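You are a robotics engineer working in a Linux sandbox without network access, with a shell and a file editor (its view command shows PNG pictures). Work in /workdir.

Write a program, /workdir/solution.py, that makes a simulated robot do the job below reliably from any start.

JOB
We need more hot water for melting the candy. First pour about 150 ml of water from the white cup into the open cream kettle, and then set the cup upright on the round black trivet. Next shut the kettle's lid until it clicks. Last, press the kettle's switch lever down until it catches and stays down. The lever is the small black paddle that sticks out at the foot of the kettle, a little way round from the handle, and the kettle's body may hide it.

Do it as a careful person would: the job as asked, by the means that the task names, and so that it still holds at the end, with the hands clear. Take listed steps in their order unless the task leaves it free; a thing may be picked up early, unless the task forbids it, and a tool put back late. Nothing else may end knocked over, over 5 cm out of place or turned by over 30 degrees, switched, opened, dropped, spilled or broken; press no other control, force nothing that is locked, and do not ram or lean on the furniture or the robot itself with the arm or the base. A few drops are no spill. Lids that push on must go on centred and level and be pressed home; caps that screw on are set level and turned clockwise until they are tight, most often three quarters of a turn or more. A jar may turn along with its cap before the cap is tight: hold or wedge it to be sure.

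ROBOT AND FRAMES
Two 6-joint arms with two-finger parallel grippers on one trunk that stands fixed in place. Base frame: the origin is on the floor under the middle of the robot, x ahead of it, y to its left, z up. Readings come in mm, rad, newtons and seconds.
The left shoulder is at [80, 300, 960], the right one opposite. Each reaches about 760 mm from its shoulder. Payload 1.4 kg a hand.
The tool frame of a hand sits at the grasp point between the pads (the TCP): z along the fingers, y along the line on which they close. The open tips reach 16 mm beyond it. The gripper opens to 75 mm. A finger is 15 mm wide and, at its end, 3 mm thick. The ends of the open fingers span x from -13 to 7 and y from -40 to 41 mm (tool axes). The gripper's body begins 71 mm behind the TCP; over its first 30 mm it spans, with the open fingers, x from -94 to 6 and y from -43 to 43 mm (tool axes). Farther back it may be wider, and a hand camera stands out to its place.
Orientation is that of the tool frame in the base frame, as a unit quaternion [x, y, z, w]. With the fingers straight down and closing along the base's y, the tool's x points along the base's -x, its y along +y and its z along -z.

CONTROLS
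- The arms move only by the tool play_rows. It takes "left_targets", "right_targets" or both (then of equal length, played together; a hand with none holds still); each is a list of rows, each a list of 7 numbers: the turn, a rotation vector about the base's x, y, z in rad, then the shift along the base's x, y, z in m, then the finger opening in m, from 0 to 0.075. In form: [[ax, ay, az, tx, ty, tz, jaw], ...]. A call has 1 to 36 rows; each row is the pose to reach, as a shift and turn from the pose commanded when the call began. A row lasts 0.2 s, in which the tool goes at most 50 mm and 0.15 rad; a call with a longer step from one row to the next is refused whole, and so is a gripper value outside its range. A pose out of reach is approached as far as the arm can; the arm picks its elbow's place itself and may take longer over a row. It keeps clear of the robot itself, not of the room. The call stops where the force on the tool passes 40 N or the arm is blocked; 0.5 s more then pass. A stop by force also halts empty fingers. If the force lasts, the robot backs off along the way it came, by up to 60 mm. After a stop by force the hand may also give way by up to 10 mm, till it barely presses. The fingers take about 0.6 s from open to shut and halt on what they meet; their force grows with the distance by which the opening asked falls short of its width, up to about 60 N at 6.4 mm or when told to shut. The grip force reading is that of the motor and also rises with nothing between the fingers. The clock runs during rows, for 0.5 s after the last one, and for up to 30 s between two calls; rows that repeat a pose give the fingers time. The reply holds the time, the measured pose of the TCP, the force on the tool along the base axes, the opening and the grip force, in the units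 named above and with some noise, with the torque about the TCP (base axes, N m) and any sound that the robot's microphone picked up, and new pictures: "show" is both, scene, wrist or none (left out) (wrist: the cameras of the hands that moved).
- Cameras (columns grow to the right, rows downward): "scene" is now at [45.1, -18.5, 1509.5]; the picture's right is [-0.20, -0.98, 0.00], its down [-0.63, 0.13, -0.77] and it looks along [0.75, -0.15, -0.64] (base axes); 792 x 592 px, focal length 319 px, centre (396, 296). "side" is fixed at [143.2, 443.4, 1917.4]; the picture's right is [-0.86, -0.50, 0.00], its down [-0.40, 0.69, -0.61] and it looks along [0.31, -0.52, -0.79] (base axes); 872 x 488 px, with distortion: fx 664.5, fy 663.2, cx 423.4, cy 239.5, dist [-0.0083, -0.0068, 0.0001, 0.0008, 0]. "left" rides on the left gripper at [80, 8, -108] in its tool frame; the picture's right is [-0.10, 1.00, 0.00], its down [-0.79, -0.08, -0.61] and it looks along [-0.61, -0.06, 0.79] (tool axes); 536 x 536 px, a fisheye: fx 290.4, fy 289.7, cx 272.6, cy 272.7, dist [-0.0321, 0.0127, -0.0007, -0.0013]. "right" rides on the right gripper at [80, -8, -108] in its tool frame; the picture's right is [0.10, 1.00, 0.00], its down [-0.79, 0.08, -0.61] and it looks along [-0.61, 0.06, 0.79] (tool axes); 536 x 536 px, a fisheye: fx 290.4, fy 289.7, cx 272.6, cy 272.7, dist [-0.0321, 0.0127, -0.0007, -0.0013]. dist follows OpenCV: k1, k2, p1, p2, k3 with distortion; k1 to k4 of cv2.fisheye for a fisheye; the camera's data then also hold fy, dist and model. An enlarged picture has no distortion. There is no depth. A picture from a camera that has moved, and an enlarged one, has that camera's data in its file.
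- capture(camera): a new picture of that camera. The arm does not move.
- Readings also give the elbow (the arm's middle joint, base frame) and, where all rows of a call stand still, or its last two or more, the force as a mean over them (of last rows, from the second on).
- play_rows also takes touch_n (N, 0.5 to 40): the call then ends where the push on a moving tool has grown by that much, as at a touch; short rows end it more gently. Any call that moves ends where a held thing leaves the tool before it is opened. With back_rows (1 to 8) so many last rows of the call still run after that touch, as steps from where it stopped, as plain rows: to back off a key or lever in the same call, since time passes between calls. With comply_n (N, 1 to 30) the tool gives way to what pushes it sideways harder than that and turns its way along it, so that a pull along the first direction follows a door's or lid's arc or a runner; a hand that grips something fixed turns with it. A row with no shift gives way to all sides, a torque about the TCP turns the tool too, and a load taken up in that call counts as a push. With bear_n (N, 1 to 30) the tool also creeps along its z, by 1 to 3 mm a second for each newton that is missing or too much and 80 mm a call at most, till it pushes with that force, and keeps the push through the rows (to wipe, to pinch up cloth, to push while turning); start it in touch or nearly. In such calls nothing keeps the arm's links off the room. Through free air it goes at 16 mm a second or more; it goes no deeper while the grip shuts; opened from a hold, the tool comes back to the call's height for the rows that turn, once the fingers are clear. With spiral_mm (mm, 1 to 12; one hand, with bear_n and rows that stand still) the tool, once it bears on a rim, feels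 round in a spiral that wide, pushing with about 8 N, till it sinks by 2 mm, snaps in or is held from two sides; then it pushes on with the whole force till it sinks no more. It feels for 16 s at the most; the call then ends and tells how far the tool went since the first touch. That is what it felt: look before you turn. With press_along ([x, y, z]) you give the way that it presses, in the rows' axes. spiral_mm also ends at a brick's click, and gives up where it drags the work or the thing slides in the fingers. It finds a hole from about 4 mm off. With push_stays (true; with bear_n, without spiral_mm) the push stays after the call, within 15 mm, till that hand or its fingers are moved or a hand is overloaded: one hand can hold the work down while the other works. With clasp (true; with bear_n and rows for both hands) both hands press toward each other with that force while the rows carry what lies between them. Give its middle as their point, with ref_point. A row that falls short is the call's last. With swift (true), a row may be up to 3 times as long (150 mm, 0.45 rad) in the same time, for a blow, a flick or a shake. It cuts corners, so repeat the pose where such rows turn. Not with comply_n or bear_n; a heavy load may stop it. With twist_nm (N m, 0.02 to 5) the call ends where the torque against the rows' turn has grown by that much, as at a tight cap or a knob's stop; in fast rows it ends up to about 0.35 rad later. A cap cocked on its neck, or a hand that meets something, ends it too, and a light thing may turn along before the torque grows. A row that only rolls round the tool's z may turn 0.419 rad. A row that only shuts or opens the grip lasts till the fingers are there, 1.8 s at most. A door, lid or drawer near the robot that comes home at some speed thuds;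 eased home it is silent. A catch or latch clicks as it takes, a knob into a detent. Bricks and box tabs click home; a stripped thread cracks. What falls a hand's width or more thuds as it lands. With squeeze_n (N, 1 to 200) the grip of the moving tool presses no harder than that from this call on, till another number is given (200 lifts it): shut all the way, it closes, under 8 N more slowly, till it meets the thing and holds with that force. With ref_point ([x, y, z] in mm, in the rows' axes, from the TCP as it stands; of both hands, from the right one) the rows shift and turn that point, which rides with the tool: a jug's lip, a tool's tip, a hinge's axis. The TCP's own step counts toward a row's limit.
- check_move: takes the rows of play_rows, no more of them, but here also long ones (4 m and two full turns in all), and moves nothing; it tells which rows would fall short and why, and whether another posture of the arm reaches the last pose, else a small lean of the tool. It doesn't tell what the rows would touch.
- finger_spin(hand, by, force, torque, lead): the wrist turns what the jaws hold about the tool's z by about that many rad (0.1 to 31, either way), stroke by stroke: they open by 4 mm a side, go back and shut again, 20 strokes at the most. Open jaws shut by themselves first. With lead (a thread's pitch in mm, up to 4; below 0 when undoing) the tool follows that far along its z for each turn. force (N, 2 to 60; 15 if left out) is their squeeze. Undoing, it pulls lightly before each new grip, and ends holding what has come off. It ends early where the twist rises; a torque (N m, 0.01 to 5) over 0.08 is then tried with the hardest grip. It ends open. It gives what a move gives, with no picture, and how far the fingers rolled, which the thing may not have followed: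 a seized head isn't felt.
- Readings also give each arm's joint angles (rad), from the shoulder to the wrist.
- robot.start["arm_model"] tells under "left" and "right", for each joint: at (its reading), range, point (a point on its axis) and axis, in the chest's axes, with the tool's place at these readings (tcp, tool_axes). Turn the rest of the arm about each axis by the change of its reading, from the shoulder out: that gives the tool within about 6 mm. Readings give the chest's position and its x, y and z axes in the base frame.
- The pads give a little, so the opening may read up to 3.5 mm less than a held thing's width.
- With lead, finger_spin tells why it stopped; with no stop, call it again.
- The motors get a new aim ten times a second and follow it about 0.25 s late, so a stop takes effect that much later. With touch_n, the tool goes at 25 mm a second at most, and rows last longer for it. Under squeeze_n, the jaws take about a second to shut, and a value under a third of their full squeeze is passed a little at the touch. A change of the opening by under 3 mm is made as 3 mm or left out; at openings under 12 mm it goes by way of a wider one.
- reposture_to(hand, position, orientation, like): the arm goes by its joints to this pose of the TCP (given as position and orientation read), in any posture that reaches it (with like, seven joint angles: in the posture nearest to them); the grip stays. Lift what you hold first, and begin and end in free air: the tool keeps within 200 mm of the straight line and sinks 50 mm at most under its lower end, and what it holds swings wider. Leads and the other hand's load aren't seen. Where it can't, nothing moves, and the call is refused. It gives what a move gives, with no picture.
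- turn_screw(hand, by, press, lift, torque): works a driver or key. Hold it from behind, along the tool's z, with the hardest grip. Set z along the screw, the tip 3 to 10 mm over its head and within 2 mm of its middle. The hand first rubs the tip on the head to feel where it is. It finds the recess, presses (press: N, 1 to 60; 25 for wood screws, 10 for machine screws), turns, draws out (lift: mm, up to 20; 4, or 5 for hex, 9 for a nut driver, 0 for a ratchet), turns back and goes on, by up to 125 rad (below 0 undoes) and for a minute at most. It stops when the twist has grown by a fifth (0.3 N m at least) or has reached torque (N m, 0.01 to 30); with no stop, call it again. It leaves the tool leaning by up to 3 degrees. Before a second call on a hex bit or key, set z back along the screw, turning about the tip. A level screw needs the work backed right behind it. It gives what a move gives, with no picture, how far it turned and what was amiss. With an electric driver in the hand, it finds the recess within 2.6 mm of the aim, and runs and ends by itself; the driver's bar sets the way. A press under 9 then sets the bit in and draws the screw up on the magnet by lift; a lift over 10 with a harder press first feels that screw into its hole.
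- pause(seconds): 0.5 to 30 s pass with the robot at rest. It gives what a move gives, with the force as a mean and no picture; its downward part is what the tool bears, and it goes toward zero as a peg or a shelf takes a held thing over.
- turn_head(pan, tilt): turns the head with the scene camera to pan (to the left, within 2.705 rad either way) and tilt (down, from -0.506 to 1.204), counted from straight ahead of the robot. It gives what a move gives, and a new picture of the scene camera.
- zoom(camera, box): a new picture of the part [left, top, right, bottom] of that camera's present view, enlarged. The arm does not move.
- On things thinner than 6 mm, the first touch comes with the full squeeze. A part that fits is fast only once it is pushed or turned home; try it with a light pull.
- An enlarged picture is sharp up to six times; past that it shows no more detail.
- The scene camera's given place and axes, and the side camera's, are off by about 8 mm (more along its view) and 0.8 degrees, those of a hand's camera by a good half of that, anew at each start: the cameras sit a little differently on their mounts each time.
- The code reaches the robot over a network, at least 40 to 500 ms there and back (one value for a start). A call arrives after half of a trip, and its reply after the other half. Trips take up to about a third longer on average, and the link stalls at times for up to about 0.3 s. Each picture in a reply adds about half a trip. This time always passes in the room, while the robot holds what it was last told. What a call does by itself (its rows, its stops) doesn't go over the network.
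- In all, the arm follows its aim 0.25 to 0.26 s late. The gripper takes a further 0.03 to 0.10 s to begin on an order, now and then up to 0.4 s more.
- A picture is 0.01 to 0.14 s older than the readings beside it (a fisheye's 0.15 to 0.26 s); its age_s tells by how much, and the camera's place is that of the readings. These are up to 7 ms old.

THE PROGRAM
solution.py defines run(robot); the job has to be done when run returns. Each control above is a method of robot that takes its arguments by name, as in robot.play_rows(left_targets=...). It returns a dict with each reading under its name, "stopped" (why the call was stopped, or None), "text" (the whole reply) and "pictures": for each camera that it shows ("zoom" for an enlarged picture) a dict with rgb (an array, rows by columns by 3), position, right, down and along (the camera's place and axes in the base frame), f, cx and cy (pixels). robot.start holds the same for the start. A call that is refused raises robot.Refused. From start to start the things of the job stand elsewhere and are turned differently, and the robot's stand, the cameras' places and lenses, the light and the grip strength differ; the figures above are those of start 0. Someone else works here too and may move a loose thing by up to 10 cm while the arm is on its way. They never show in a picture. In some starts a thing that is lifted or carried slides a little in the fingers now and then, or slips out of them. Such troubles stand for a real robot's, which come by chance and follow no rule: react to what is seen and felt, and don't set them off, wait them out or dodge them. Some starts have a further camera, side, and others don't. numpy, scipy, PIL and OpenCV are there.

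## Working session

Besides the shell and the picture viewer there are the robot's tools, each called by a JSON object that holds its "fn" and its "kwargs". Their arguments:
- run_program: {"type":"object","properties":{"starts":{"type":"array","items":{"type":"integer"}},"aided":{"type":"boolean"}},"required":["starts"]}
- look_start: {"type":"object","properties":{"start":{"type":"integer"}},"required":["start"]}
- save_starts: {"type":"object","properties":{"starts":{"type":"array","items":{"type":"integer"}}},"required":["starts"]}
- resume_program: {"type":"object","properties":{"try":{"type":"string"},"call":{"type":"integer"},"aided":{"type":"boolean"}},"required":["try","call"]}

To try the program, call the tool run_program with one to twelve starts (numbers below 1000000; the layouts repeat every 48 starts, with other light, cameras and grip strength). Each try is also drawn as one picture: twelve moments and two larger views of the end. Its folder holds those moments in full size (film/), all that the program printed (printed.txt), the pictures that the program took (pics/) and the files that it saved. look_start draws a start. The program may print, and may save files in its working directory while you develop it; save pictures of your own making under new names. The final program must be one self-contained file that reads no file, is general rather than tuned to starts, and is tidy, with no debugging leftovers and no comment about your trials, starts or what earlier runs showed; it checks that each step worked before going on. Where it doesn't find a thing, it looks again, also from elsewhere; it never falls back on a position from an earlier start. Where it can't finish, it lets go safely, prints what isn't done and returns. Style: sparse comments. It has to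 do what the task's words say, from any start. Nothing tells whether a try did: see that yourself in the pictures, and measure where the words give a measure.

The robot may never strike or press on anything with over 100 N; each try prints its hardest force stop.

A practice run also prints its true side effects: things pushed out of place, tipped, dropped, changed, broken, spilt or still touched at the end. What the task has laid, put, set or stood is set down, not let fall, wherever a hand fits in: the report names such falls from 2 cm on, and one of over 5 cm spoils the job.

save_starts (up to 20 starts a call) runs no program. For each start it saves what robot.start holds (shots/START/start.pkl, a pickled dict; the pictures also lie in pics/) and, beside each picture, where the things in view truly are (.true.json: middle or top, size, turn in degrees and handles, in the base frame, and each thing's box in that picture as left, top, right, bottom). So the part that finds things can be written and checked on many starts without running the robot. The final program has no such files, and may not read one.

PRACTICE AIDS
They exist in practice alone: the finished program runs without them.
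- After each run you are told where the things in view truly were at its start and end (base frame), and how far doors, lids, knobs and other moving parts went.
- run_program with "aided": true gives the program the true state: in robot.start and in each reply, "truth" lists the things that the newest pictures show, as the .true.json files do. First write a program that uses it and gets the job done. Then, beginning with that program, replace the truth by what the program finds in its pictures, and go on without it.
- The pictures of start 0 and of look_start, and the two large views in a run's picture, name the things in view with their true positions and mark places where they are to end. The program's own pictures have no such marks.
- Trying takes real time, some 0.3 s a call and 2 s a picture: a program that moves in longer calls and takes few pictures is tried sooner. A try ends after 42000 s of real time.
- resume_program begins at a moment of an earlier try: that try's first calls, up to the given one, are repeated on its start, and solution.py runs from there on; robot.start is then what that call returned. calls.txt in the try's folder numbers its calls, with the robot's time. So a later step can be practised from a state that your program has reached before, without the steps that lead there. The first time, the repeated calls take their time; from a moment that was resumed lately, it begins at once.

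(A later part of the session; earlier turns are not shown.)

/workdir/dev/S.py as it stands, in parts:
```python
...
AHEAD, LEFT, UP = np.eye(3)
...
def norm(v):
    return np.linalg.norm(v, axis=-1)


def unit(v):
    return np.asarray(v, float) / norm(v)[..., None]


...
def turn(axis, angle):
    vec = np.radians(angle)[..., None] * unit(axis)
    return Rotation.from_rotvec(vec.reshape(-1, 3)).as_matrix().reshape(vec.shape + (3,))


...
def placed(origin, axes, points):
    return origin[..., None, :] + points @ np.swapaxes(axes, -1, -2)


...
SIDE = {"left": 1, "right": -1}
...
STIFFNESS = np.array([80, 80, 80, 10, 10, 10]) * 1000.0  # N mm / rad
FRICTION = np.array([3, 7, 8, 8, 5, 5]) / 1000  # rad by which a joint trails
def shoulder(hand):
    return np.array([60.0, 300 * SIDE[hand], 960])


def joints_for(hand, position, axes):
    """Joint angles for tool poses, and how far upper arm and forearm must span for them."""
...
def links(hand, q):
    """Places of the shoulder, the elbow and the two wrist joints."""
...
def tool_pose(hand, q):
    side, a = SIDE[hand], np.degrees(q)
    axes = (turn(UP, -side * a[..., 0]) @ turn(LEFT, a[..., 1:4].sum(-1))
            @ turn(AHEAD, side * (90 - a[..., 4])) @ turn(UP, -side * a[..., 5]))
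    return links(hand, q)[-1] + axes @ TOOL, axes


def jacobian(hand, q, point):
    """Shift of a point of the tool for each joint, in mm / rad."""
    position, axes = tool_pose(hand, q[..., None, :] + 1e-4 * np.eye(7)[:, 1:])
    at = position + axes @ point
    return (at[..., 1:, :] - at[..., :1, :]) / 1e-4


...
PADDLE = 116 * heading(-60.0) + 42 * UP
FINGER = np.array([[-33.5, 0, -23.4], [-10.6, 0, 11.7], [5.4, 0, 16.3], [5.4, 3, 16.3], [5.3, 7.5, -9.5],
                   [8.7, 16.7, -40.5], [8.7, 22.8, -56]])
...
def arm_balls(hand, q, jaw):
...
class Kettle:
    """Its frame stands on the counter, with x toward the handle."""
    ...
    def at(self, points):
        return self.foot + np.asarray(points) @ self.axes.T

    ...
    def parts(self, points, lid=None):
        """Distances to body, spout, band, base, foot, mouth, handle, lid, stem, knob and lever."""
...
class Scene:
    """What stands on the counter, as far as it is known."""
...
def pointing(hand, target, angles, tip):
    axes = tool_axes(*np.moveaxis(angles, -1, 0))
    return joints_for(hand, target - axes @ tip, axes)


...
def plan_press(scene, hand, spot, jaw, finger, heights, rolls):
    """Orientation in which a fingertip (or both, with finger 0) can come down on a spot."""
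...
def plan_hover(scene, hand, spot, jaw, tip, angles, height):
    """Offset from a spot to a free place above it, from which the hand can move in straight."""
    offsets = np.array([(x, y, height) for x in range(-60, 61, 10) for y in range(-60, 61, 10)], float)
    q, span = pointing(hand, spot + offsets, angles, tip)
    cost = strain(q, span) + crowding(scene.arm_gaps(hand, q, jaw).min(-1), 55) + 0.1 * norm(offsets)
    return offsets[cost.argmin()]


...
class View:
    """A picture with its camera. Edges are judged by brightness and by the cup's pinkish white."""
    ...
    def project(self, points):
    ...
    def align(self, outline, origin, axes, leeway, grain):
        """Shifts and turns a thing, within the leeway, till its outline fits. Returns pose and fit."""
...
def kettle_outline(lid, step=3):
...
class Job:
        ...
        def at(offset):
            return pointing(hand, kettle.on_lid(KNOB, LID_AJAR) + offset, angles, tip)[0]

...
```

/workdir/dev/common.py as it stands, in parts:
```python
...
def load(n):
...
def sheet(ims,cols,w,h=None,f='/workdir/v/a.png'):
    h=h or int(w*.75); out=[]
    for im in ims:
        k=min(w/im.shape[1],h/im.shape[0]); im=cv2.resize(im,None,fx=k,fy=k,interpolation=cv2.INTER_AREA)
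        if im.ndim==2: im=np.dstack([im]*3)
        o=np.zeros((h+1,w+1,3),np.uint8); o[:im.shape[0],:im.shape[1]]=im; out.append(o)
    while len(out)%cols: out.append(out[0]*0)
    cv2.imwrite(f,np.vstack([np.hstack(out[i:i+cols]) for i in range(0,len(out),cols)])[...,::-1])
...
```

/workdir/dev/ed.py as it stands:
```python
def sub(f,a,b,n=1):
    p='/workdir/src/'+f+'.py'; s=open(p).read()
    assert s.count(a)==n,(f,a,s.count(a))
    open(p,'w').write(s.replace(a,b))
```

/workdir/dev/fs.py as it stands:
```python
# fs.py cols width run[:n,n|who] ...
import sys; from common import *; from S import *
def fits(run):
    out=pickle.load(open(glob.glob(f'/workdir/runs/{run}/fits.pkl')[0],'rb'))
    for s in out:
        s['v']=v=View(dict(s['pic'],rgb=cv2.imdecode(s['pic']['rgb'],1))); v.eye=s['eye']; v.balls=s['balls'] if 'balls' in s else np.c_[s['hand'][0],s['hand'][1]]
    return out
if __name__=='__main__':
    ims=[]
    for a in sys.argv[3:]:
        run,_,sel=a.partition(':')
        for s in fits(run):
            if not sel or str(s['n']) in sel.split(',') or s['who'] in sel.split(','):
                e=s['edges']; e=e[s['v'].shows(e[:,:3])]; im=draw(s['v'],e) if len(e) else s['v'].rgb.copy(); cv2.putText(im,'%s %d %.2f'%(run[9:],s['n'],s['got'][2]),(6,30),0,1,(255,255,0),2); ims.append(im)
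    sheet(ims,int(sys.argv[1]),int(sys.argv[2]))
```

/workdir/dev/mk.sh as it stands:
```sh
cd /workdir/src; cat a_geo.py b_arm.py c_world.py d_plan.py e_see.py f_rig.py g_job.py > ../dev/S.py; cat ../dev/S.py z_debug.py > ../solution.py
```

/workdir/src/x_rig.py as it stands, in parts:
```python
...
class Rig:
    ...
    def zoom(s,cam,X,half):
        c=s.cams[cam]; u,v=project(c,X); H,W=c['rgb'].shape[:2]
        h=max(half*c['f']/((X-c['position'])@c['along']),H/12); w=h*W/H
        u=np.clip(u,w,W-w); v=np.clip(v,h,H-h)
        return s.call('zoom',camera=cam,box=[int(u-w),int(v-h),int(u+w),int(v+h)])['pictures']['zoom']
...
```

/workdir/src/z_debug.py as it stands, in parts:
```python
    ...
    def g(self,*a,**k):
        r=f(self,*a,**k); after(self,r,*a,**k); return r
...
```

```bash
cd /workdir/dev; cat > t.py <<'E'
from common import *; from S import *
M=[pickle.load(open(f,'rb')) for f in sorted(glob.glob('../runs/02*/moves.pkl'))]
def ev(a,fs,det=False):
    E=[];W=[]
    for m in M:
        b={h:np.zeros(6) for h in SIDE}
        for h,who,aim,q,drag,give,free in m:
            if not free: continue
            r=aim-q+give-FRICTION*fs*drag
            E.append((r-b[h])@jacobian(h,q,np.zeros(3))); W.append(who); b[h]+=a*(r-b[h])
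    E=np.array(E);W=np.array(W)
    if det: print({str(w):round(float(np.sqrt((E[W==w]**2).sum(1).mean())),1) for w in set(W)})
    return np.sqrt((E**2).sum(1).mean())
for fs in (.4,.6,.8,1,1.2): print(fs,['%.1f'%ev(a,fs) for a in (0,.2,.35,.5,.7,1)])
from scipy.optimize import minimize
r=minimize(lambda x:ev(x[0],x[1:]),[.4]+[1]*6,method='Powell',options=dict(maxfev=200)); print(r.x.round(2).tolist(),r.fun); ev(r.x[0],r.x[1:],True); ev(1,1,True)
E
python3 t.py
```

```text
0.4 ['7.4', '7.8', '8.1', '8.5', '9.0', '10.1']
0.6 ['7.0', '7.3', '7.6', '8.0', '8.5', '9.5']
0.8 ['6.6', '7.0', '7.3', '7.6', '8.1', '9.0']
1 ['6.4', '6.7', '7.0', '7.3', '7.8', '8.7']
1.2 ['6.2', '6.6', '6.8', '7.1', '7.6', '8.5']
[-0.01, 1.27, 1.96, 0.83, 1.1, 0.99, 3.08] 5.407892604215249
{'pick_cup': 2.4, 'withdraw': 2.2, 'set_cup_down': 4.0, 'shut_lid': 14.3, 'travel': 3.1, 'switch_on': 9.8, 'pour': 4.4}
{'pick_cup': 2.7, 'withdraw': 1.6, 'set_cup_down': 4.9, 'shut_lid': 24.8, 'travel': 5.9, 'switch_on': 10.3, 'pour': 12.1}
```

```bash
cd /workdir/dev; cat > t.py <<'E'
from common import *; from S import *
M=[x+(f[12:-10],) for f in sorted(glob.glob('../runs/02*/moves.pkl')) for x in pickle.load(open(f,'rb')) if x[-1]]
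R=np.array([m[2]-m[3]+m[5] for m in M])*1000; D=np.array([m[4] for m in M]); G=np.array([m[5] for m in M])*1000
reach=np.array([norm((links(m[0],m[3])[2]-shoulder(m[0]))[:2]) for m in M])/100-3.5
ok=abs(R).max(1)<45
print([(M[i][1],M[i][-1],R[i].round()) for i in np.where(~ok)[0]])
P=0*R
for j in range(6):
    X=np.c_[D[:,j],D[:,j]*reach,np.ones(len(M)),reach,G[:,j]]; c=np.linalg.lstsq(X[ok],R[ok,j],rcond=None)[0]; P[:,j]=X@c
    k=D[ok,j]@R[ok,j]/(D[ok,j]@D[ok,j])
    print(j,c.round(2).tolist(),'%.1f'%(R-P)[ok,j].std(),'simple %.1f %.1f'%(k,np.sqrt(((R[ok,j]-k*D[ok,j])**2).mean())))
E
python3 t.py
```

```text
[('switch_on', 'start0', array([-35., -57.,  -9.,  21., -44.,  -0.])), ('shut_lid', 'start27', array([ 3., 44., -9., 69., -4.,  7.])), ('shut_lid', 'start8', array([  8., -19., 120.,   7.,   6.,  -7.]))]
0 [3.63, 0.97, -0.05, 0.18, -4072271327.48] 3.1 simple 3.3 3.2
1 [11.88, 3.29, -1.36, -0.09, 0.1] 5.5 simple 10.4 6.5
2 [7.46, 0.05, -1.12, -0.61, -0.13] 9.0 simple 7.6 9.3
3 [7.16, -0.2, -0.87, 0.75, 0.03] 6.9 simple 6.9 7.1
4 [5.6, 1.19, 0.55, 0.12, 0.14] 4.4 simple 4.9 4.6
5 [4.56, 0.84, -0.13, 0.09, 0.03] 3.6 simple 4.2 3.7
```

```bash
cd /workdir/dev; f(){ grep -v -e wrist_view -e water ../runs/$1/log.txt | sed 's/open.*//; s/  */ /g; s/\([0-9]\)\.\([] ]\)/\1\2/g' | sed -n "$2"; }; f 020_start0 '/^ 6[5-9]/,$p' | head -16; echo; f 020_start8 '/^ 4[6-9]/,/^ 62/p' | head -19; echo;  f 020_start27 '/^ 6[5-9]/,/^ 78/p' | head -15
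```

```text
 65 follow left travel [ 252 480 1073] err [-1 -1 0] F [0 0 0] [2 1 2] o 60.3
 66 align find_kettle 0.50 [550 52 907] d [-4 6 -3] tilt 0.0>0.0 yaw 109 
 67 follow left travel [ 637 203 1053] err [-1 1 4] F [0 0 0] [-8 -0 -3] o 75.0
 68 align kettle_from 0.47 [557 41 918] d [ 3 -4 8] tilt 0.0>2.2 yaw 110 
 69 follow left switch_on [ 657 149 1014] err [-0 -0 -1] F [0 0 0] [1 0 2] o 75.0
 70 align kettle_from 0.49 [553 40 912] d [-4 -1 -6] tilt 2.2>2.2 yaw 113 
 71 follow left switch_on [660 141 990] err [ 7 -1 8] F [0 0 0] [9 0 4] o 74.9
 72 follow left press [660 142 988] err [ 0 0 -1] F [0 0 3] [-1 0 3] o 74.9
 73 follow left press [660 143 986] err [ 0 1 -4] F [0 0 6] [4 0 6] o 74.8
 74 !! None heard: click
 74 follow left press [658 144 976] err [ -1 3 -14] F [ 0 0 10] [ 6 1 11] o 74.6
 75 follow left press [660 143 980] err [ 1 1 -10] F [0 0 1] [-4 -1 -1] o 75.0
 76 follow left switch_on [654 143 997] err [ 2 1 -11] F [0 0 0] [ 2 -0 -1] o 75.0
 78 follow left switch_on [ 638 189 1025] err [ 5 -14 -21] F [0 0 0] [12 -4 -1] o 75.0
 79 follow left travel [ 246 474 1084] err [-8 -6 11] F [0 0 0] [ 2 -0 1] o 75.0

 46 align find_kettle 0.58 [616 -9 910] d [0 1 0] tilt 0.0>0.0 yaw 107 
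 47 follow right travel [ 559 -63 1206] err [-1 -2 5] F [0 0 0] [-4 -3 -3] o 60.0
 48 align kettle_from 0.55 [622 7 922] d [ 7 16 12] tilt 0.0>1.6 yaw 112 
 49 follow right shut_lid [ 620 -8 1159] err [ 6 0 -16] F [0 0 0] [-1 -2 3] o 60.0
 50 align kettle_from 0.60 [625 7 922] d [ 3 -0 0] tilt 1.6>2.7 yaw 112 
 51 follow right shut_lid [ 621 -8 1155] err [ 1 -0 -0] F [0 0 0] [6 3 7] o 60.0
 52 follow right shut_lid [ 618 -8 1153] err [-2 -0 -3] F [0 0 2] [-9 -5 -0] o 60.0
 54 follow right press [ 617 -6 1152] err [-1 0 -4] F [0 0 8] [ 3 -0 12] o 21.6
 55 follow right press [ 617 -6 1149] err [-1 1 -7] F [-1 -0 12] [-6 -4 11] o 21.6
 56 follow right press [ 617 -6 1146] err [ -1 1 -10] F [-1 -1 14] [-4 -3 14] o 21.6
 57 !! None heard: click
 57 follow right press [ 618 -7 1141] err [ -0 -0 -15] F [-2 -1 16] [-5 -4 14] o 21.6
 58 follow right press [ 618 -8 1153] err [ 0 -1 -3] F [0 0 1] [-1 -3 3] o 21.6
 60 follow right shut_lid [ 554 -48 1167] err [ -6 -0 -46] F [0 0 0] [6 3 5] o 59.6
 61 follow right travel [ 252 -480 1072] err [-1 -0 -1] F [0 0 0] [ 3 -1 0] o 59.6
 62 align find_kettle 0.56 [616 -9 909] d [ 1 1 -1] tilt 0.0>0.0 yaw 107 

 65 follow left travel [ 601 73 1204] err [-0 -1 3] F [0 0 0] [-3 3 -2] o 59.5
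 66 align kettle_from 0.65 [656 47 906] d [-2 1 -4] tilt 0.0>2.8 yaw 109 
 67 follow left shut_lid [ 673 37 1140] err [ 5 0 -23] F [0 0 0] [-3 2 1] o 59.7
 68 align kettle_from 0.48 [651 44 907] d [-5 -3 1] tilt 2.8>6.4 yaw 113 
 69 follow left shut_lid [ 684 38 1140] err [ 4 -3 -0] F [0 0 0] [ 7 -3 4] o 59.7
 70 follow left shut_lid [ 682 40 1138] err [ 2 -2 -2] F [0 0 2] [ 4 -3 7] o 59.7
 72 follow left press [ 682 37 1135] err [-0 -0 -5] F [0 0 8] [ 1 -1 10] o 20.4
 73 !! None heard: click
 73 follow left press [ 682 37 1130] err [ -0 -1 -10] F [-1 0 12] [-6 2 12] o 20.4
 74 follow left press [ 683 36 1138] err [ 0 -1 -2] F [0 0 1] [ 5 -4 7] o 20.4
 76 follow left shut_lid [ 621 78 1156] err [ 1 -3 -40] F [0 0 0] [ 7 -4 5] o 60.5
 77 follow left travel [ 252 478 1076] err [-2 -2 3] F [0 0 0] [0 0 1] o 60.5
 78 align find_kettle 0.53 [657 44 906] d [-1 -1 -4] tilt 0.0>0.0 yaw 107 
```

```bash
cd /workdir/dev; cat > lv.py <<'E'
from common import *; from S import *
names='body spout band base foot mouth handle lid stem knob lever'.split()
for k in [(561,50),(561,100),(561,150),(611,0),(611,100),(611,150),(611,200),(661,50),(661,100)]:
    K=Kettle(np.array([*k,910.]),turn(UP,110.),0.); sc=Scene(K); P=K.at(PADDLE)
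    c,hand,jaw,tip,ang=min((plan_press(sc,h,P,75.,-SIDE[h],[35,5,-8],115) for h in SIDE),key=lambda p:p[0])
    hov=plan_hover(sc,hand,P,jaw,tip,ang,70); out=[]
    for off in (5*UP,32*UP,(32*UP+hov)/2):
        q,span=pointing(hand,P+off,ang,tip); C,R=arm_balls(hand,q,jaw); g=(K.parts(C)-R)[:-1]
        out.append(' '.join('%s%d:%d'%(names[i][0],g[i].argmin(),g[i].min()) for i in (0,6)))
    print(k,hand,int(c),ang.astype(int),int(span),hov,' | '.join(out),'counter%d'%(C[:,2]-R-910).min())
E
python3 lv.py; python3 fs.py 4 390 020_start0:68,70 020_start10:kettle_from >/dev/null; python3 - <<'E'
from fs import *
ims=[]
for r in ('020_start0','020_start10'):
    ims+=[s['v'].rgb for s in fits(r) if s['who']=='kettle_from'][-1:]
    ims.append(cv2.imread(sorted(glob.glob(f'../runs/{r}/pics/*_left.png'))[-1])[...,::-1])
sheet(ims,4,390,390)
E
ls ../runs/020_start0/film; grep -n "^7[0-9]" ../runs/020_start0/calls.txt | cut -c1-50 | head -4
```

```text
(561, 50) left 14 [-59  27  38] 489 [-20.  60.  70.] b13:24 h20:27 | b13:27 h20:24 | b7:55 h20:24 counter86
(561, 100) left 15 [-59  27  38] 493 [-20.  60.  70.] b13:24 h20:26 | b13:27 h20:24 | b7:55 h20:24 counter86
(561, 150) left 18 [-57  26  38] 492 [-30.  60.  70.] b13:23 h20:25 | b13:26 h20:23 | b1:53 h20:19 counter86
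(611, 0) left 44 [-52  21  36] 496 [-20.  60.  70.] b13:20 h20:20 | b13:23 h20:19 | b7:52 h20:19 counter84
(611, 100) left 40 [-51  21  36] 497 [-20.  60.  70.] b13:19 h20:20 | b13:22 h20:19 | b7:52 h20:18 counter84
(611, 150) left 44 [-51  21  36] 500 [-30.  60.  70.] b13:19 h20:20 | b13:22 h20:19 | b7:50 h20:14 counter83
(611, 200) left 52 [-48  20  37] 498 [-40.  60.  70.] b13:17 h20:17 | b13:20 h20:17 | b7:48 h20:7 counter81
(661, 50) left 98 [-40  17  37] 501 [-20.  60.  70.] b13:10 h26:8 | b13:13 h26:10 | b13:44 h20:6 counter73
(661, 100) left 93 [-41  17  37] 505 [-20.  60.  70.] b13:10 h26:9 | b13:13 h26:11 | b13:44 h20:6 counter75
00_0s.png
01_14s.png
02_25s.png
03_46s.png
04_58s.png
05_95s.png
06_117s.png
07_140s.png
08_162s.png
09_197s.png
10_219s.png
11_252s.png
70:70 226.2 s capture
71:71 232.1 s play_rows
72:72 233.8 s play_rows
73:73 235.4 s play_rows
```

View /workdir/v/a.png

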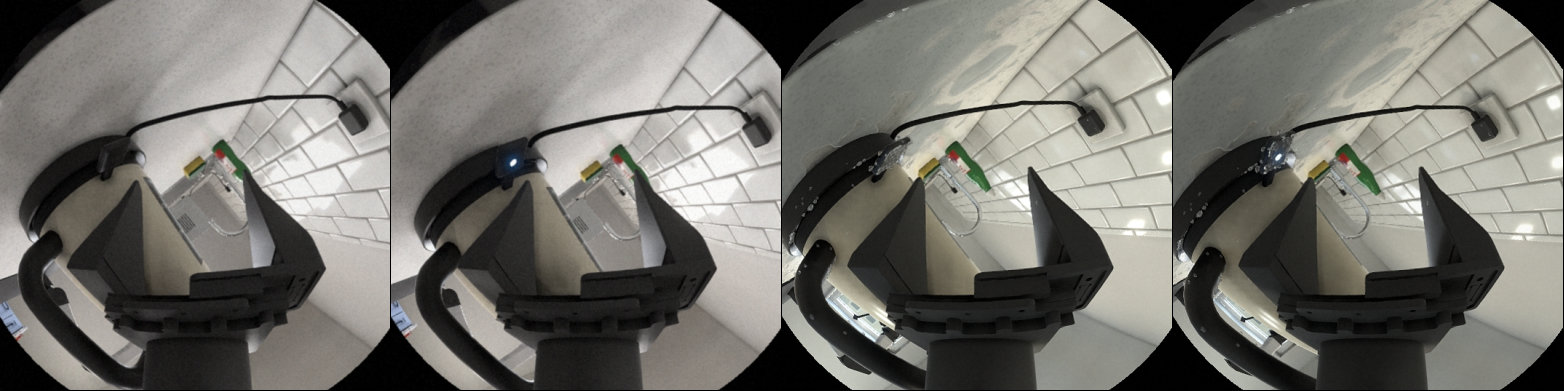

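```bash
cd /workdir/dev; cat > ct.py <<'E'
from fs import *
names='body spout band base foot mouth handle lid stem knob lever'.split()
for run in sys.argv[1:]:
    M=[m for m in pickle.load(open(f'../runs/{run}/moves.pkl','rb')) if m[1]=='switch_on']
    s=[s for s in fits(run) if s['who']=='kettle_from'][-1]; K=Kettle(*s['got'][:2],0.)
    for h,who,aim,q,drag,give,free in M:
        r=aim-q+give-FRICTION*drag; p,A=tool_pose(h,q); C,R=arm_balls(h,q,75); g=(K.parts(C)-R)[:-1]
        H=K.at(np.array([[x,0,z] for x,z in ((100,196),(118,186),(125,165),(126,130),(127,90))]))
        print(run[9:],(r*1000).round(),p.round(),'gap body %d(%d) handle %d(%d)'%(g[0].min(),g[0].argmin(),g[6].min(),g[6].argmin()),*((H-p)@A).round()[:3])
E
python3 ct.py 020_start0 020_start10 020_start27 020_start1
```

```text
0 [ -1.  19. -25.  15.  -5.  -0.] [ 657.  149. 1014.] gap body 35(20) handle 27(20) [-123.  -63.  -93.] [-109.  -73. -104.] [ -92.  -87. -100.]
0 [-1.  5. 14. 19.  1.  3.] [660. 141. 990.] gap body 27(20) handle 30(20) [-138.  -46. -110.] [-124.  -56. -122.] [-108.  -70. -118.]
0 [ -0. -11.  -4.  -3.  -6.  -1.] [655. 143. 997.] gap body 28(20) handle 28(20) [-128.  -55. -104.] [-114.  -65. -115.] [ -97.  -79. -110.]
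0 [-32. -50.  -1.  13. -39.   5.] [ 638.  189. 1025.] gap body 68(1) handle 32(20) [-132.  -59.  -49.] [-118.  -69.  -59.] [-101.  -83.  -55.]
10 [  3.  -9.  33. -29.   5.  12.] [ 707.  308. 1000.] gap body 31(7) handle 16(20) [-131.  -51.  -90.] [-116.  -55. -104.] [ -96.  -66. -104.]
10 [ 2. -5. 16.  0.  5.  5.] [710. 303. 977.] gap body 22(13) handle 17(20) [-146.  -36. -104.] [-131.  -40. -118.] [-112.  -51. -119.]
10 [ 1. -9.  1. -1. -4. -4.] [709. 303. 994.] gap body 24(13) handle 18(20) [-131.  -49.  -99.] [-116.  -53. -112.] [ -96.  -63. -113.]
10 [-1. -9. -4.  2. -4. -5.] [ 679.  362. 1041.] gap body 81(1) handle 39(13) [-125.  -73.  -21.] [-110.  -77.  -35.] [-91. -88. -35.]
27 [ 8.  5. -9. 23.  5. -9.] [ 754.  170. 1009.] gap body 29(13) handle 16(20) [-127.  -54.  -98.] [-111.  -54. -111.] [ -90.  -64. -112.]
27 [ 24.  16.   2.  29.   9. -18.] [757. 170. 998.] gap body 26(13) handle 17(20) [-136.  -46. -104.] [-120.  -47. -117.] [-100.  -56. -118.]
27 [ 18.   8. -16.  -9.  -6.   7.] [ 752.  169. 1004.] gap body 25(13) handle 15(20) [-125.  -51. -104.] [-109.  -51. -116.] [ -88.  -60. -116.]
27 [-11. -24.  10.  -1. -17.  -2.] [ 747.  201. 1040.] gap body 66(13) handle 31(20) [-119.  -84.  -63.] [-103.  -85.  -76.] [-83. -94. -76.]
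1 [ 1.  7. -6.  5.  6.  0.] [ 659.  250. 1008.] gap body 33(7) handle 28(20) [-128.  -64.  -94.] [-113.  -71. -106.] [ -94.  -82. -103.]
1 [-1. -3. 12.  5. 10. -2.] [665. 244. 990.] gap body 26(13) handle 32(20) [-141.  -54. -111.] [-125.  -61. -122.] [-107.  -73. -120.]
1 [  0.   3.   9. -10.  -5.  -4.] [ 662.  247. 1016.] gap body 31(13) handle 30(20) [-120.  -69.  -98.] [-105.  -76. -109.] [ -86.  -88. -106.]
1 [-4. -6. 26. -8. -6. -3.] [ 635.  304. 1055.] gap body 79(1) handle 44(13) [-121.  -75.  -23.] [-106.  -83.  -34.] [-88. -95. -32.]
```

```bash
cd /workdir/dev; cat > t.py <<'E'
from fs import *
for run,i in (('020_start0',-1),('020_start27',-1),('020_start27',1)):
    h,who,aim,q,drag,give,free=[m for m in pickle.load(open(f'../runs/{run}/moves.pkl','rb')) if m[1]=='switch_on'][i]
    s=[s for s in fits(run) if s['who']=='kettle_from'][-1]; K=Kettle(*s['got'][:2],0.)
    r=-(aim-q+give-np.array([3.3,14,7.6,7,5,4.3])/1000*drag); p,A=tool_pose(h,q); sig=np.array([3,6,9,7,4.5,3.6])/1000
    print(run,q.round(2).tolist(),aim.round(2).tolist(),drag)
    for x,z in ((70,196),(100,196),(118,186),(125,165),(126,130),(127,90)):
        pt=(K.at([x,0,z])-p)@A; G=jacobian(h,q,pt)/STIFFNESS[:,None]/sig[:,None]
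        F=np.linalg.lstsq(G,r/sig,rcond=None)[0]; print('  ',pt.round(),F,F@A,'%.1f'%norm(G@F-r/sig))
E
python3 t.py; python3 - <<'E'
import cv2
im=cv2.imread('/workdir/runs/020_start0/film/10_219s.png'); im2=cv2.imread('/workdir/runs/020_start10/film/10_241s.png'); print(im.shape)
import numpy as np
cv2.imwrite('/workdir/v/a.png',cv2.resize(np.hstack([im[170:380,150:400],im2[170:380,120:370]]),None,fx=3,fy=3,interpolation=cv2.INTER_CUBIC))
E
```

```text
020_start0 [0.02, 0.74, 0.92, 0.78, 0.71, -1.41] [-0.01, 0.68, 0.91, 0.8, 0.67, -1.41] [-1. -1. -1.  1. -1. -1.]
   [-145.  -51.  -23.] [ 1.  -5.8 -2.7] [-1.5 -1.1  6.2] 4.8
   [-132.  -59.  -49.] [ 1.  -5.9 -3. ] [-1.3 -1.3  6.4] 4.5
   [-118.  -69.  -59.] [ 1.1 -6.  -3.5] [-1.  -1.5  6.8] 4.0
   [-101.  -83.  -55.] [ 1.2 -6.2 -4.3] [-0.6 -1.8  7.4] 3.3
   [ -78. -103.  -38.] [ 1.3 -6.5 -5.3] [-0.  -2.4  8.1] 3.1
   [ -51. -126.  -18.] [ 1.  -6.4 -6.6] [ 0.8 -3.3  8.6] 4.2
020_start27 [0.03, 1.0, 0.63, 0.31, 0.9, -0.86] [0.02, 0.97, 0.63, 0.32, 0.88, -0.87] [-1. -1. -1.  1. -1. -1.]
   [-132.  -91.  -37.] [ 1.1 -1.9 -0.4] [-0.6 -0.4  2.2] 2.4
   [-119.  -84.  -63.] [ 1.2 -1.9 -0.5] [-0.5 -0.4  2.2] 2.3
   [-103.  -85.  -76.] [ 1.3 -2.  -0.6] [-0.4 -0.5  2.3] 2.3
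   [-83. -94. -76.] [ 1.3 -2.  -0.8] [-0.3 -0.6  2.4] 2.3
   [ -54. -111.  -68.] [ 1.2 -2.1 -1.1] [-0.1 -0.8  2.5] 2.4
   [ -21. -132.  -58.] [ 1.1 -2.1 -1.6] [ 0.2 -1.1  2.6] 2.6
020_start27 [0.09, 1.02, 0.8, 0.07, 0.99, -0.82] [0.12, 1.04, 0.81, 0.09, 1.0, -0.83] [ 1.   0.9  1.  -1.   1.   0.9]
   [-149.  -54.  -78.] [-0.3  3.3  1.4] [ 0.8  2.3 -2.6] 2.4
   [-136.  -46. -104.] [-0.1  3.3  1.5] [ 0.7  2.5 -2.5] 2.5
   [-120.  -47. -117.] [0.2 3.3 1.8] [ 0.6  2.8 -2.4] 2.4
   [-100.  -56. -118.] [0.4 3.3 2.4] [ 0.2  3.3 -2.4] 2.2
   [ -71.  -74. -110.] [0.3 3.1 3.2] [-0.6  3.7 -2.5] 2.8
   [ -38.  -94. -101.] [-0.1  2.8  4. ] [-1.4  3.7 -2.9] 4.0
(400, 640, 3)
```

View /workdir/v/a.png

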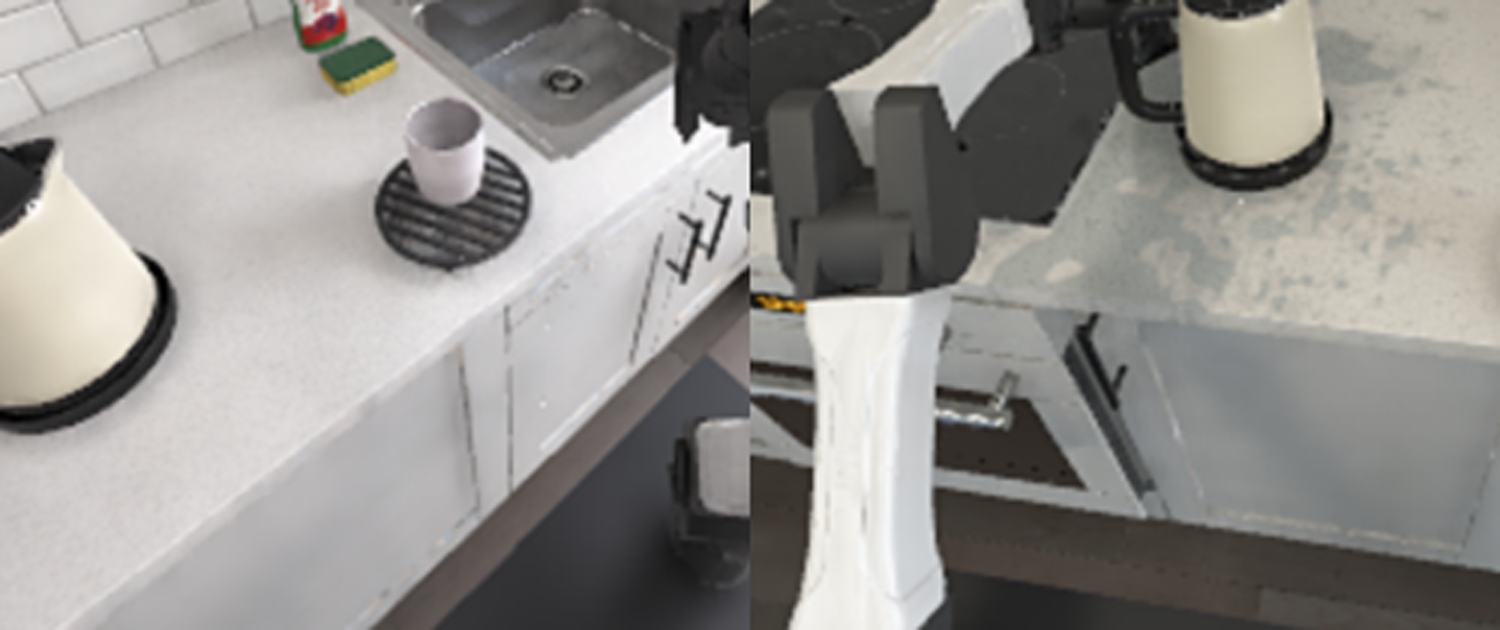

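```bash
cd /workdir/dev; python3 - <<'E'
import pickle
M=[m for m in pickle.load(open('../runs/020_start0/moves.pkl','rb')) if m[1]=='switch_on']
open('../solution.py','w').write(open('S.py').read()+'''
import pickle
def run(robot):
    ims=[]
    def look():
        for cam in ('side','scene'):
            v=View(robot.capture(camera=cam)['pictures'][cam]); c=v.project(np.array([580.,190,1060])); h=v.focal[0]*130/norm(v.eye-[580,190,1060])
            p=robot.zoom(camera=cam,box=[int(c[0]-h*1.3),int(c[1]-h),int(c[0]+h*1.3),int(c[1]+h)])['pictures']['zoom']; ims.append(p)
        ims.append(robot.capture(camera='left')['pictures']['left'])
    r=robot.pause(seconds=2); print(robot.start['left_position'],r['left_position'],r['left_ft_force']); look()
    pickle.dump((ims,r['left_position'],r['left_orientation']),open('ims.pkl','wb'))
''')
E
```

```text
(no output)
```

{"fn": "resume_program", "kwargs": {"try": "020_start0", "call": 78}}

```text
start 0: the program crashed; ended at 251 s after 5 calls; force stops 0; side effects: none; picture: runs/021_start0/film.png
truly, at the start (base frame, mm): white cup middle [369.0, -110.0, 958.0], turned -11.0 degrees; kettle middle [550.0, 80.0, 1024.0], turned 110.0 degrees; trivet middle [451.0, -326.0, 919.0], turned -154.0 degrees; kettle lid middle [542.0, 100.0, 1182.0], turned to 82.0 degrees (shut 0.0, open 82.0); kettle switch middle [633.0, 135.0, 948.0], turned to 0.0 degrees (shut 0.0, open 14.0); hob four zone key middle [422.0, 393.0, 916.0], slid to -0.0 (shut 0.0, open 2.0); hob three zone key middle [422.0, 433.0, 916.0], slid to -0.0 (shut 0.0, open 2.0); oven temperature dial middle [315.0, 353.0, 816.0], turned to -0.0 degrees (shut 0.0, open 260.0); hob two zone key middle [422.0, 473.0, 916.0],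 slid to -0.0 (shut 0.0, open 2.0); hob one zone key middle [422.0, 513.0, 916.0], slid to -0.0 (shut 0.0, open 2.0); hob plus key middle [422.0, 573.0, 916.0], slid to -0.0 (shut 0.0, open 2.0); hob minus key middle [422.0, 613.0, 916.0], slid to -0.0 (shut 0.0, open 2.0); kettle base middle [561.0, 50.0, 921.0], turned -71.0 degrees; hob power key middle [422.0, 653.0, 916.0], slid to -0.0 (shut 0.0, open 2.0); oven mode dial middle [315.0, 693.0, 816.0], turned to -0.0 degrees (shut 0.0, open 270.0)
truly, at the end (base frame, mm): white cup middle [473.0, -337.0, 976.0], turned -55.0 degrees; kettle middle [547.0, 84.0, 1024.0], turned 114.0 degrees; trivet middle [451.0, -326.0, 919.0], turned -154.0 degrees; kettle lid middle [558.0, 58.0, 1125.0], turned to -0.0 degrees (shut 0.0, open 82.0); kettle switch middle [625.0, 144.0, 939.0], turned to 14.0 degrees (shut 0.0, open 14.0); kettle base cord middle [783.0, 79.0, 970.0]; kettle base middle [562.0, 50.0, 921.0], turned -71.0 degrees; kettle base plug middle [923.0, 70.0, 1070.0], turned -90.0 degrees; hob three zone key middle [422.0, 433.0, 916.0], slid to -0.0 (shut 0.0, open 2.0); hob two zone key middle [422.0, 473.0, 916.0], slid to -0.0 (shut 0.0, open 2.0); hob one zone key middle [422.0, 513.0, 916.0], slid to -0.0 (shut 0.0, open 2.0); oven temperature dial middle [315.0, 353.0, 816.0], turned to -0.0 degrees (shut 0.0, open 260.0); hob plus key middle [422.0, 573.0, 916.0], slid to -0.0 (shut 0.0, open 2.0)
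truly, parts that move: kettle lid turns from 0 (shut) to 82 (open) degrees: 82 at the start, -0 to 82 on the way, -0 at the end; kettle switch turns from 0 (shut) to 14 (open) degrees: 0 at the start, 0 to 14 on the way, 14 at the end; hob four zone key slides from 0 (shut) to 2 (open) mm: -0 at the start, -0 to -0 on the way, -0 at the end; hob three zone key slides from 0 (shut) to 2 (open) mm: -0 at the start, -0 to -0 on the way, -0 at the end; oven temperature dial turns from 0 (shut) to 260 (open) degrees: -0 at the start, -0 to -0 on the way, -0 at the end; hob two zone key slides from 0 (shut) to 2 (open) mm: -0 at the start, -0 to -0 on the way, -0 at the end; hob one zone key slides from 0 (shut) to 2 (open) mm: -0 at the start, -0 to -0 on the way, -0 at the end; hob plus key slides from 0 (shut) to 2 (open) mm: -0 at the start, -0 to -0 on the way, -0 at the end
[637.5, 189.0, 1025.4] [635.9, 205.4, 1043.2] [1.1, 0.5, -2.5]
Traceback (most recent call last):
  File "solution.py", line 1184, in run
    r=robot.pause(seconds=2); print(robot.start['left_position'],r['left_position'],r['left_ft_force']); look()
                                                                                                         ~~~~^^
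  File "solution.py", line 1182, in look
    p=robot.zoom(camera=cam,box=[int(c[0]-h*1.3),int(c[1]-h),int(c[0]+h*1.3),int(c[1]+h)])['pictures']['zoom']; ims.append(p)
      ~~~~~~~~~~^^^^^^^^^^^^^^^^^^^^^^^^^^^^^^^^^^^^^^^^^^^^^^^^^^^^^^^^^^^^^^^^^^^^^^^^^^
Refused: -31 is not a number from 0 to 792
```

```bash
cd /workdir/dev; ls ../runs/021_start0/pics | tail -8 | tr '\n' ' '; cat > t.py <<'E'
from fs import *
v=View(pic(sorted(glob.glob('../runs/021_start0/pics/*zoom.png'))[-1]))
h,who,aim,q,drag,give,free=[m for m in pickle.load(open(f'../runs/020_start0/moves.pkl','rb')) if m[1]=='switch_on'][-1]
q=joints_for(h,np.array([635.9,205.4,1043.2]),tool_pose(h,aim)[1])[0]
im=(255*(v.rgb/255.)**.55).astype(np.uint8); raw=im.copy()
for c,r in zip(*arm_balls(h,q,75)):
    d=unit(c-v.eye); a=unit(np.cross(d,UP)); b=np.cross(d,a); t=np.radians(np.arange(0,360,10))[:,None]
    cv2.polylines(im,[v.project(c+r*(a*np.cos(t)+b*np.sin(t))).astype(np.int32)],True,(255,255,0),1,cv2.LINE_AA)
sheet([raw,im],2,780,440)
E
python3 t.py
```

```text
106_side.json 106_side.png 107_zoom.json 107_zoom.png 108_scene.json 108_scene.png 
```

View /workdir/v/a.png

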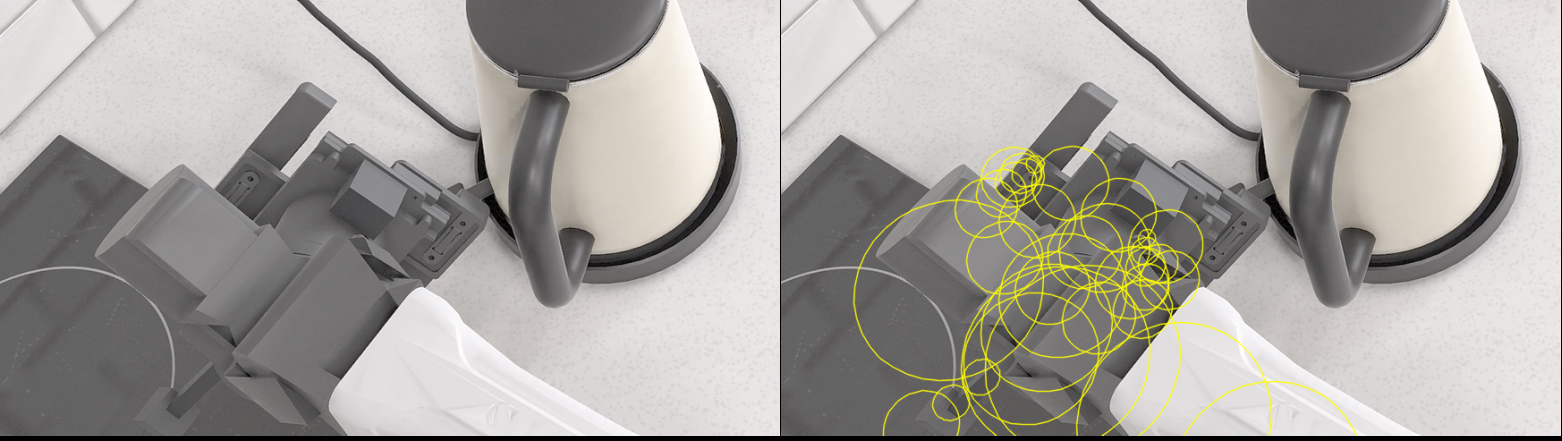

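```bash
cd /workdir/dev; cat > t.py <<'E'
from fs import *
v=View(pic(sorted(glob.glob('../runs/021_start0/pics/*zoom.png'))[-1]))
h,who,aim,q,drag,give,free=[m for m in pickle.load(open(f'../runs/020_start0/moves.pkl','rb')) if m[1]=='switch_on'][-1]
p,A=np.array([635.9,205.4,1043.2]),tool_pose(h,aim)[1]
s=[s for s in fits('020_start0') if s['who']=='kettle_from'][-1]; f1,A1=s['got'][:2]
f2,A2,fit=v.align(kettle_outline(0.),np.array([560.,53,910]),turn(UP,114.),[25,25,8,0,0,4],1.2); print(f2,fit)
R=A2@A1.T; p,A=f2+R@(p-f1),R@A
im=cv2.resize((255*(v.rgb/255.)**.55).astype(np.uint8),None,fx=2.4,fy=2.4,interpolation=cv2.INTER_CUBIC)
def L(pts,col,closed=True): cv2.polylines(im,[(v.project(placed(p,A,np.array(pts,float)))*2.4).astype(np.int32)],closed,col,1,cv2.LINE_AA)
L([(-94,-43,-71),(-94,43,-71),(6,43,-71),(6,-43,-71)],(255,255,0))
for sg in (1,-1):
    L([(-94,sg*43,-71),(-94,sg*75,-71),(6,sg*75,-71),(6,sg*43,-71)],(255,0,0)); L((FINGER+[0,37.5,0])*[1,sg,1],(0,255,0),False)
L([(80,8,-108),(0,0,-120)],(0,0,255))
cv2.imwrite('../v/a.png',im[150:1000,400:1600,::-1])
E
python3 t.py
```

```text
[552.6  41.6 908.9] 0.4916332775697271
```

View /workdir/v/a.png

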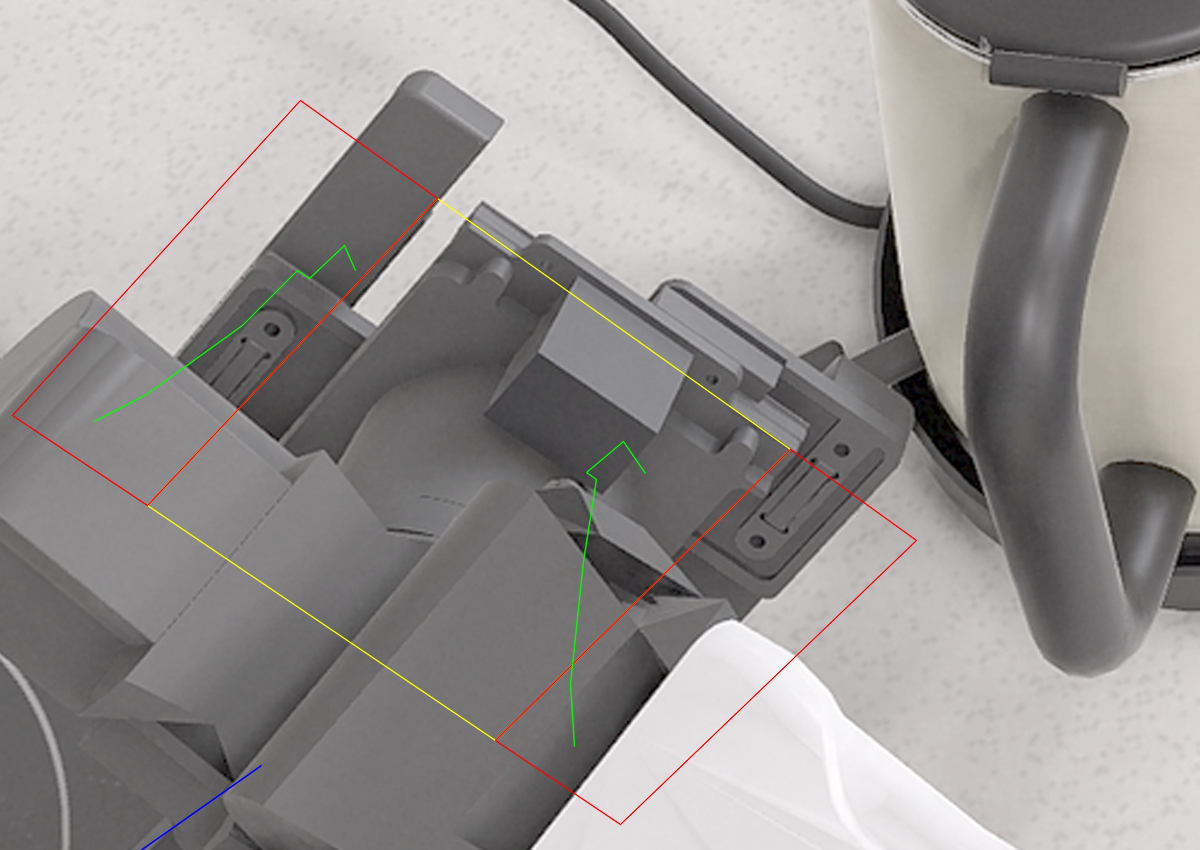

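```bash
cd /workdir/dev; python3 - <<'E'
from ed import sub
sub('c_world',"(-35, 14, -55, 16)]","(-35, 14, -55, 16), (-60, 11, -57, 14), (-82, 11, -58, 14)]")
E
sh mk.sh; python3 lv.py; sed 's/115) for/180) for/' lv.py > t.py; python3 t.py | cut -c1-90
```

```text
(561, 50) left 23 [-36  38  -2] 490 [-20.  60.  70.] b13:19 h40:35 | b13:22 h18:45 | b13:48 h11:42 counter83
(561, 100) left 22 [-35  38  -2] 489 [-20.  60.  70.] b13:19 h40:31 | b13:22 h18:44 | b13:48 h11:42 counter83
(561, 150) left 23 [-35  38  -2] 493 [-30.  60.  70.] b13:19 h40:31 | b13:22 h18:44 | b13:47 h11:37 counter83
(611, 0) left 68 [-62  16  42] 480 [-60.  60.  70.] b17:16 h24:17 | b17:19 h24:17 | b1:46 h17:-7 counter80
(611, 100) left 58 [-26  35   0] 505 [-20.  60.  70.] b11:12 h40:16 | b11:15 h40:30 | b13:43 h18:36 counter76
(611, 150) left 64 [-29  32   6] 501 [-30.  60.  70.] b13:10 h40:14 | b13:13 h40:28 | b17:38 h11:29 counter75
(611, 200) left 77 [-31  30  10] 501 [-40.  60.  70.] b17:8 h40:12 | b17:11 h40:25 | b17:33 h11:24 counter72
(661, 50) left 132 [-51  11  42] 482 [-60.  60.  70.] b17:5 h24:4 | b17:8 h24:4 | b17:46 h17:-18 counter69
(661, 100) left 134 [-50  10  42] 482 [-60.  60.  70.] b17:4 h24:3 | b17:7 h24:3 | b17:45 h17:-19 counter68
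(561, 50) left 23 [-36  38  -2] 490 [-20.  60.  70.] b13:19 h40:34 | b13:22 h18:45 | b13:4
(561, 100) left 23 [-35  38  -3] 489 [-20.  60.  70.] b13:19 h40:32 | b11:22 h18:44 | b13:
(561, 150) left 24 [-35  38  -2] 495 [-20.  60.  70.] b13:19 h40:30 | b13:22 h40:43 | b13:
(611, 0) left 66 [-63  15  44] 477 [-60.  60.  70.] b17:17 h17:15 | b17:20 h17:15 | b1:46 
(611, 100) left 61 [-24  36  -7] 505 [-20.  60.  70.] b11:12 h40:17 | b11:15 h40:31 | b11:
(611, 150) left 65 [-30  32   7] 503 [-30.  60.  70.] b13:11 h40:15 | b13:14 h40:29 | b17:
(611, 200) left 77 [-30  29  10] 503 [-30.  60.  70.] b17:8 h40:11 | b17:11 h40:24 | b17:3
(661, 50) left 179 [-16  24  11] 505 [-10.  60.  70.] b13:0 h28:-5 | b13:2 h28:-2 | b13:32
(661, 100) left 136 [-50  11  42] 484 [-60.  60.  70.] b17:4 h24:4 | b17:7 h24:3 | b17:45 
```

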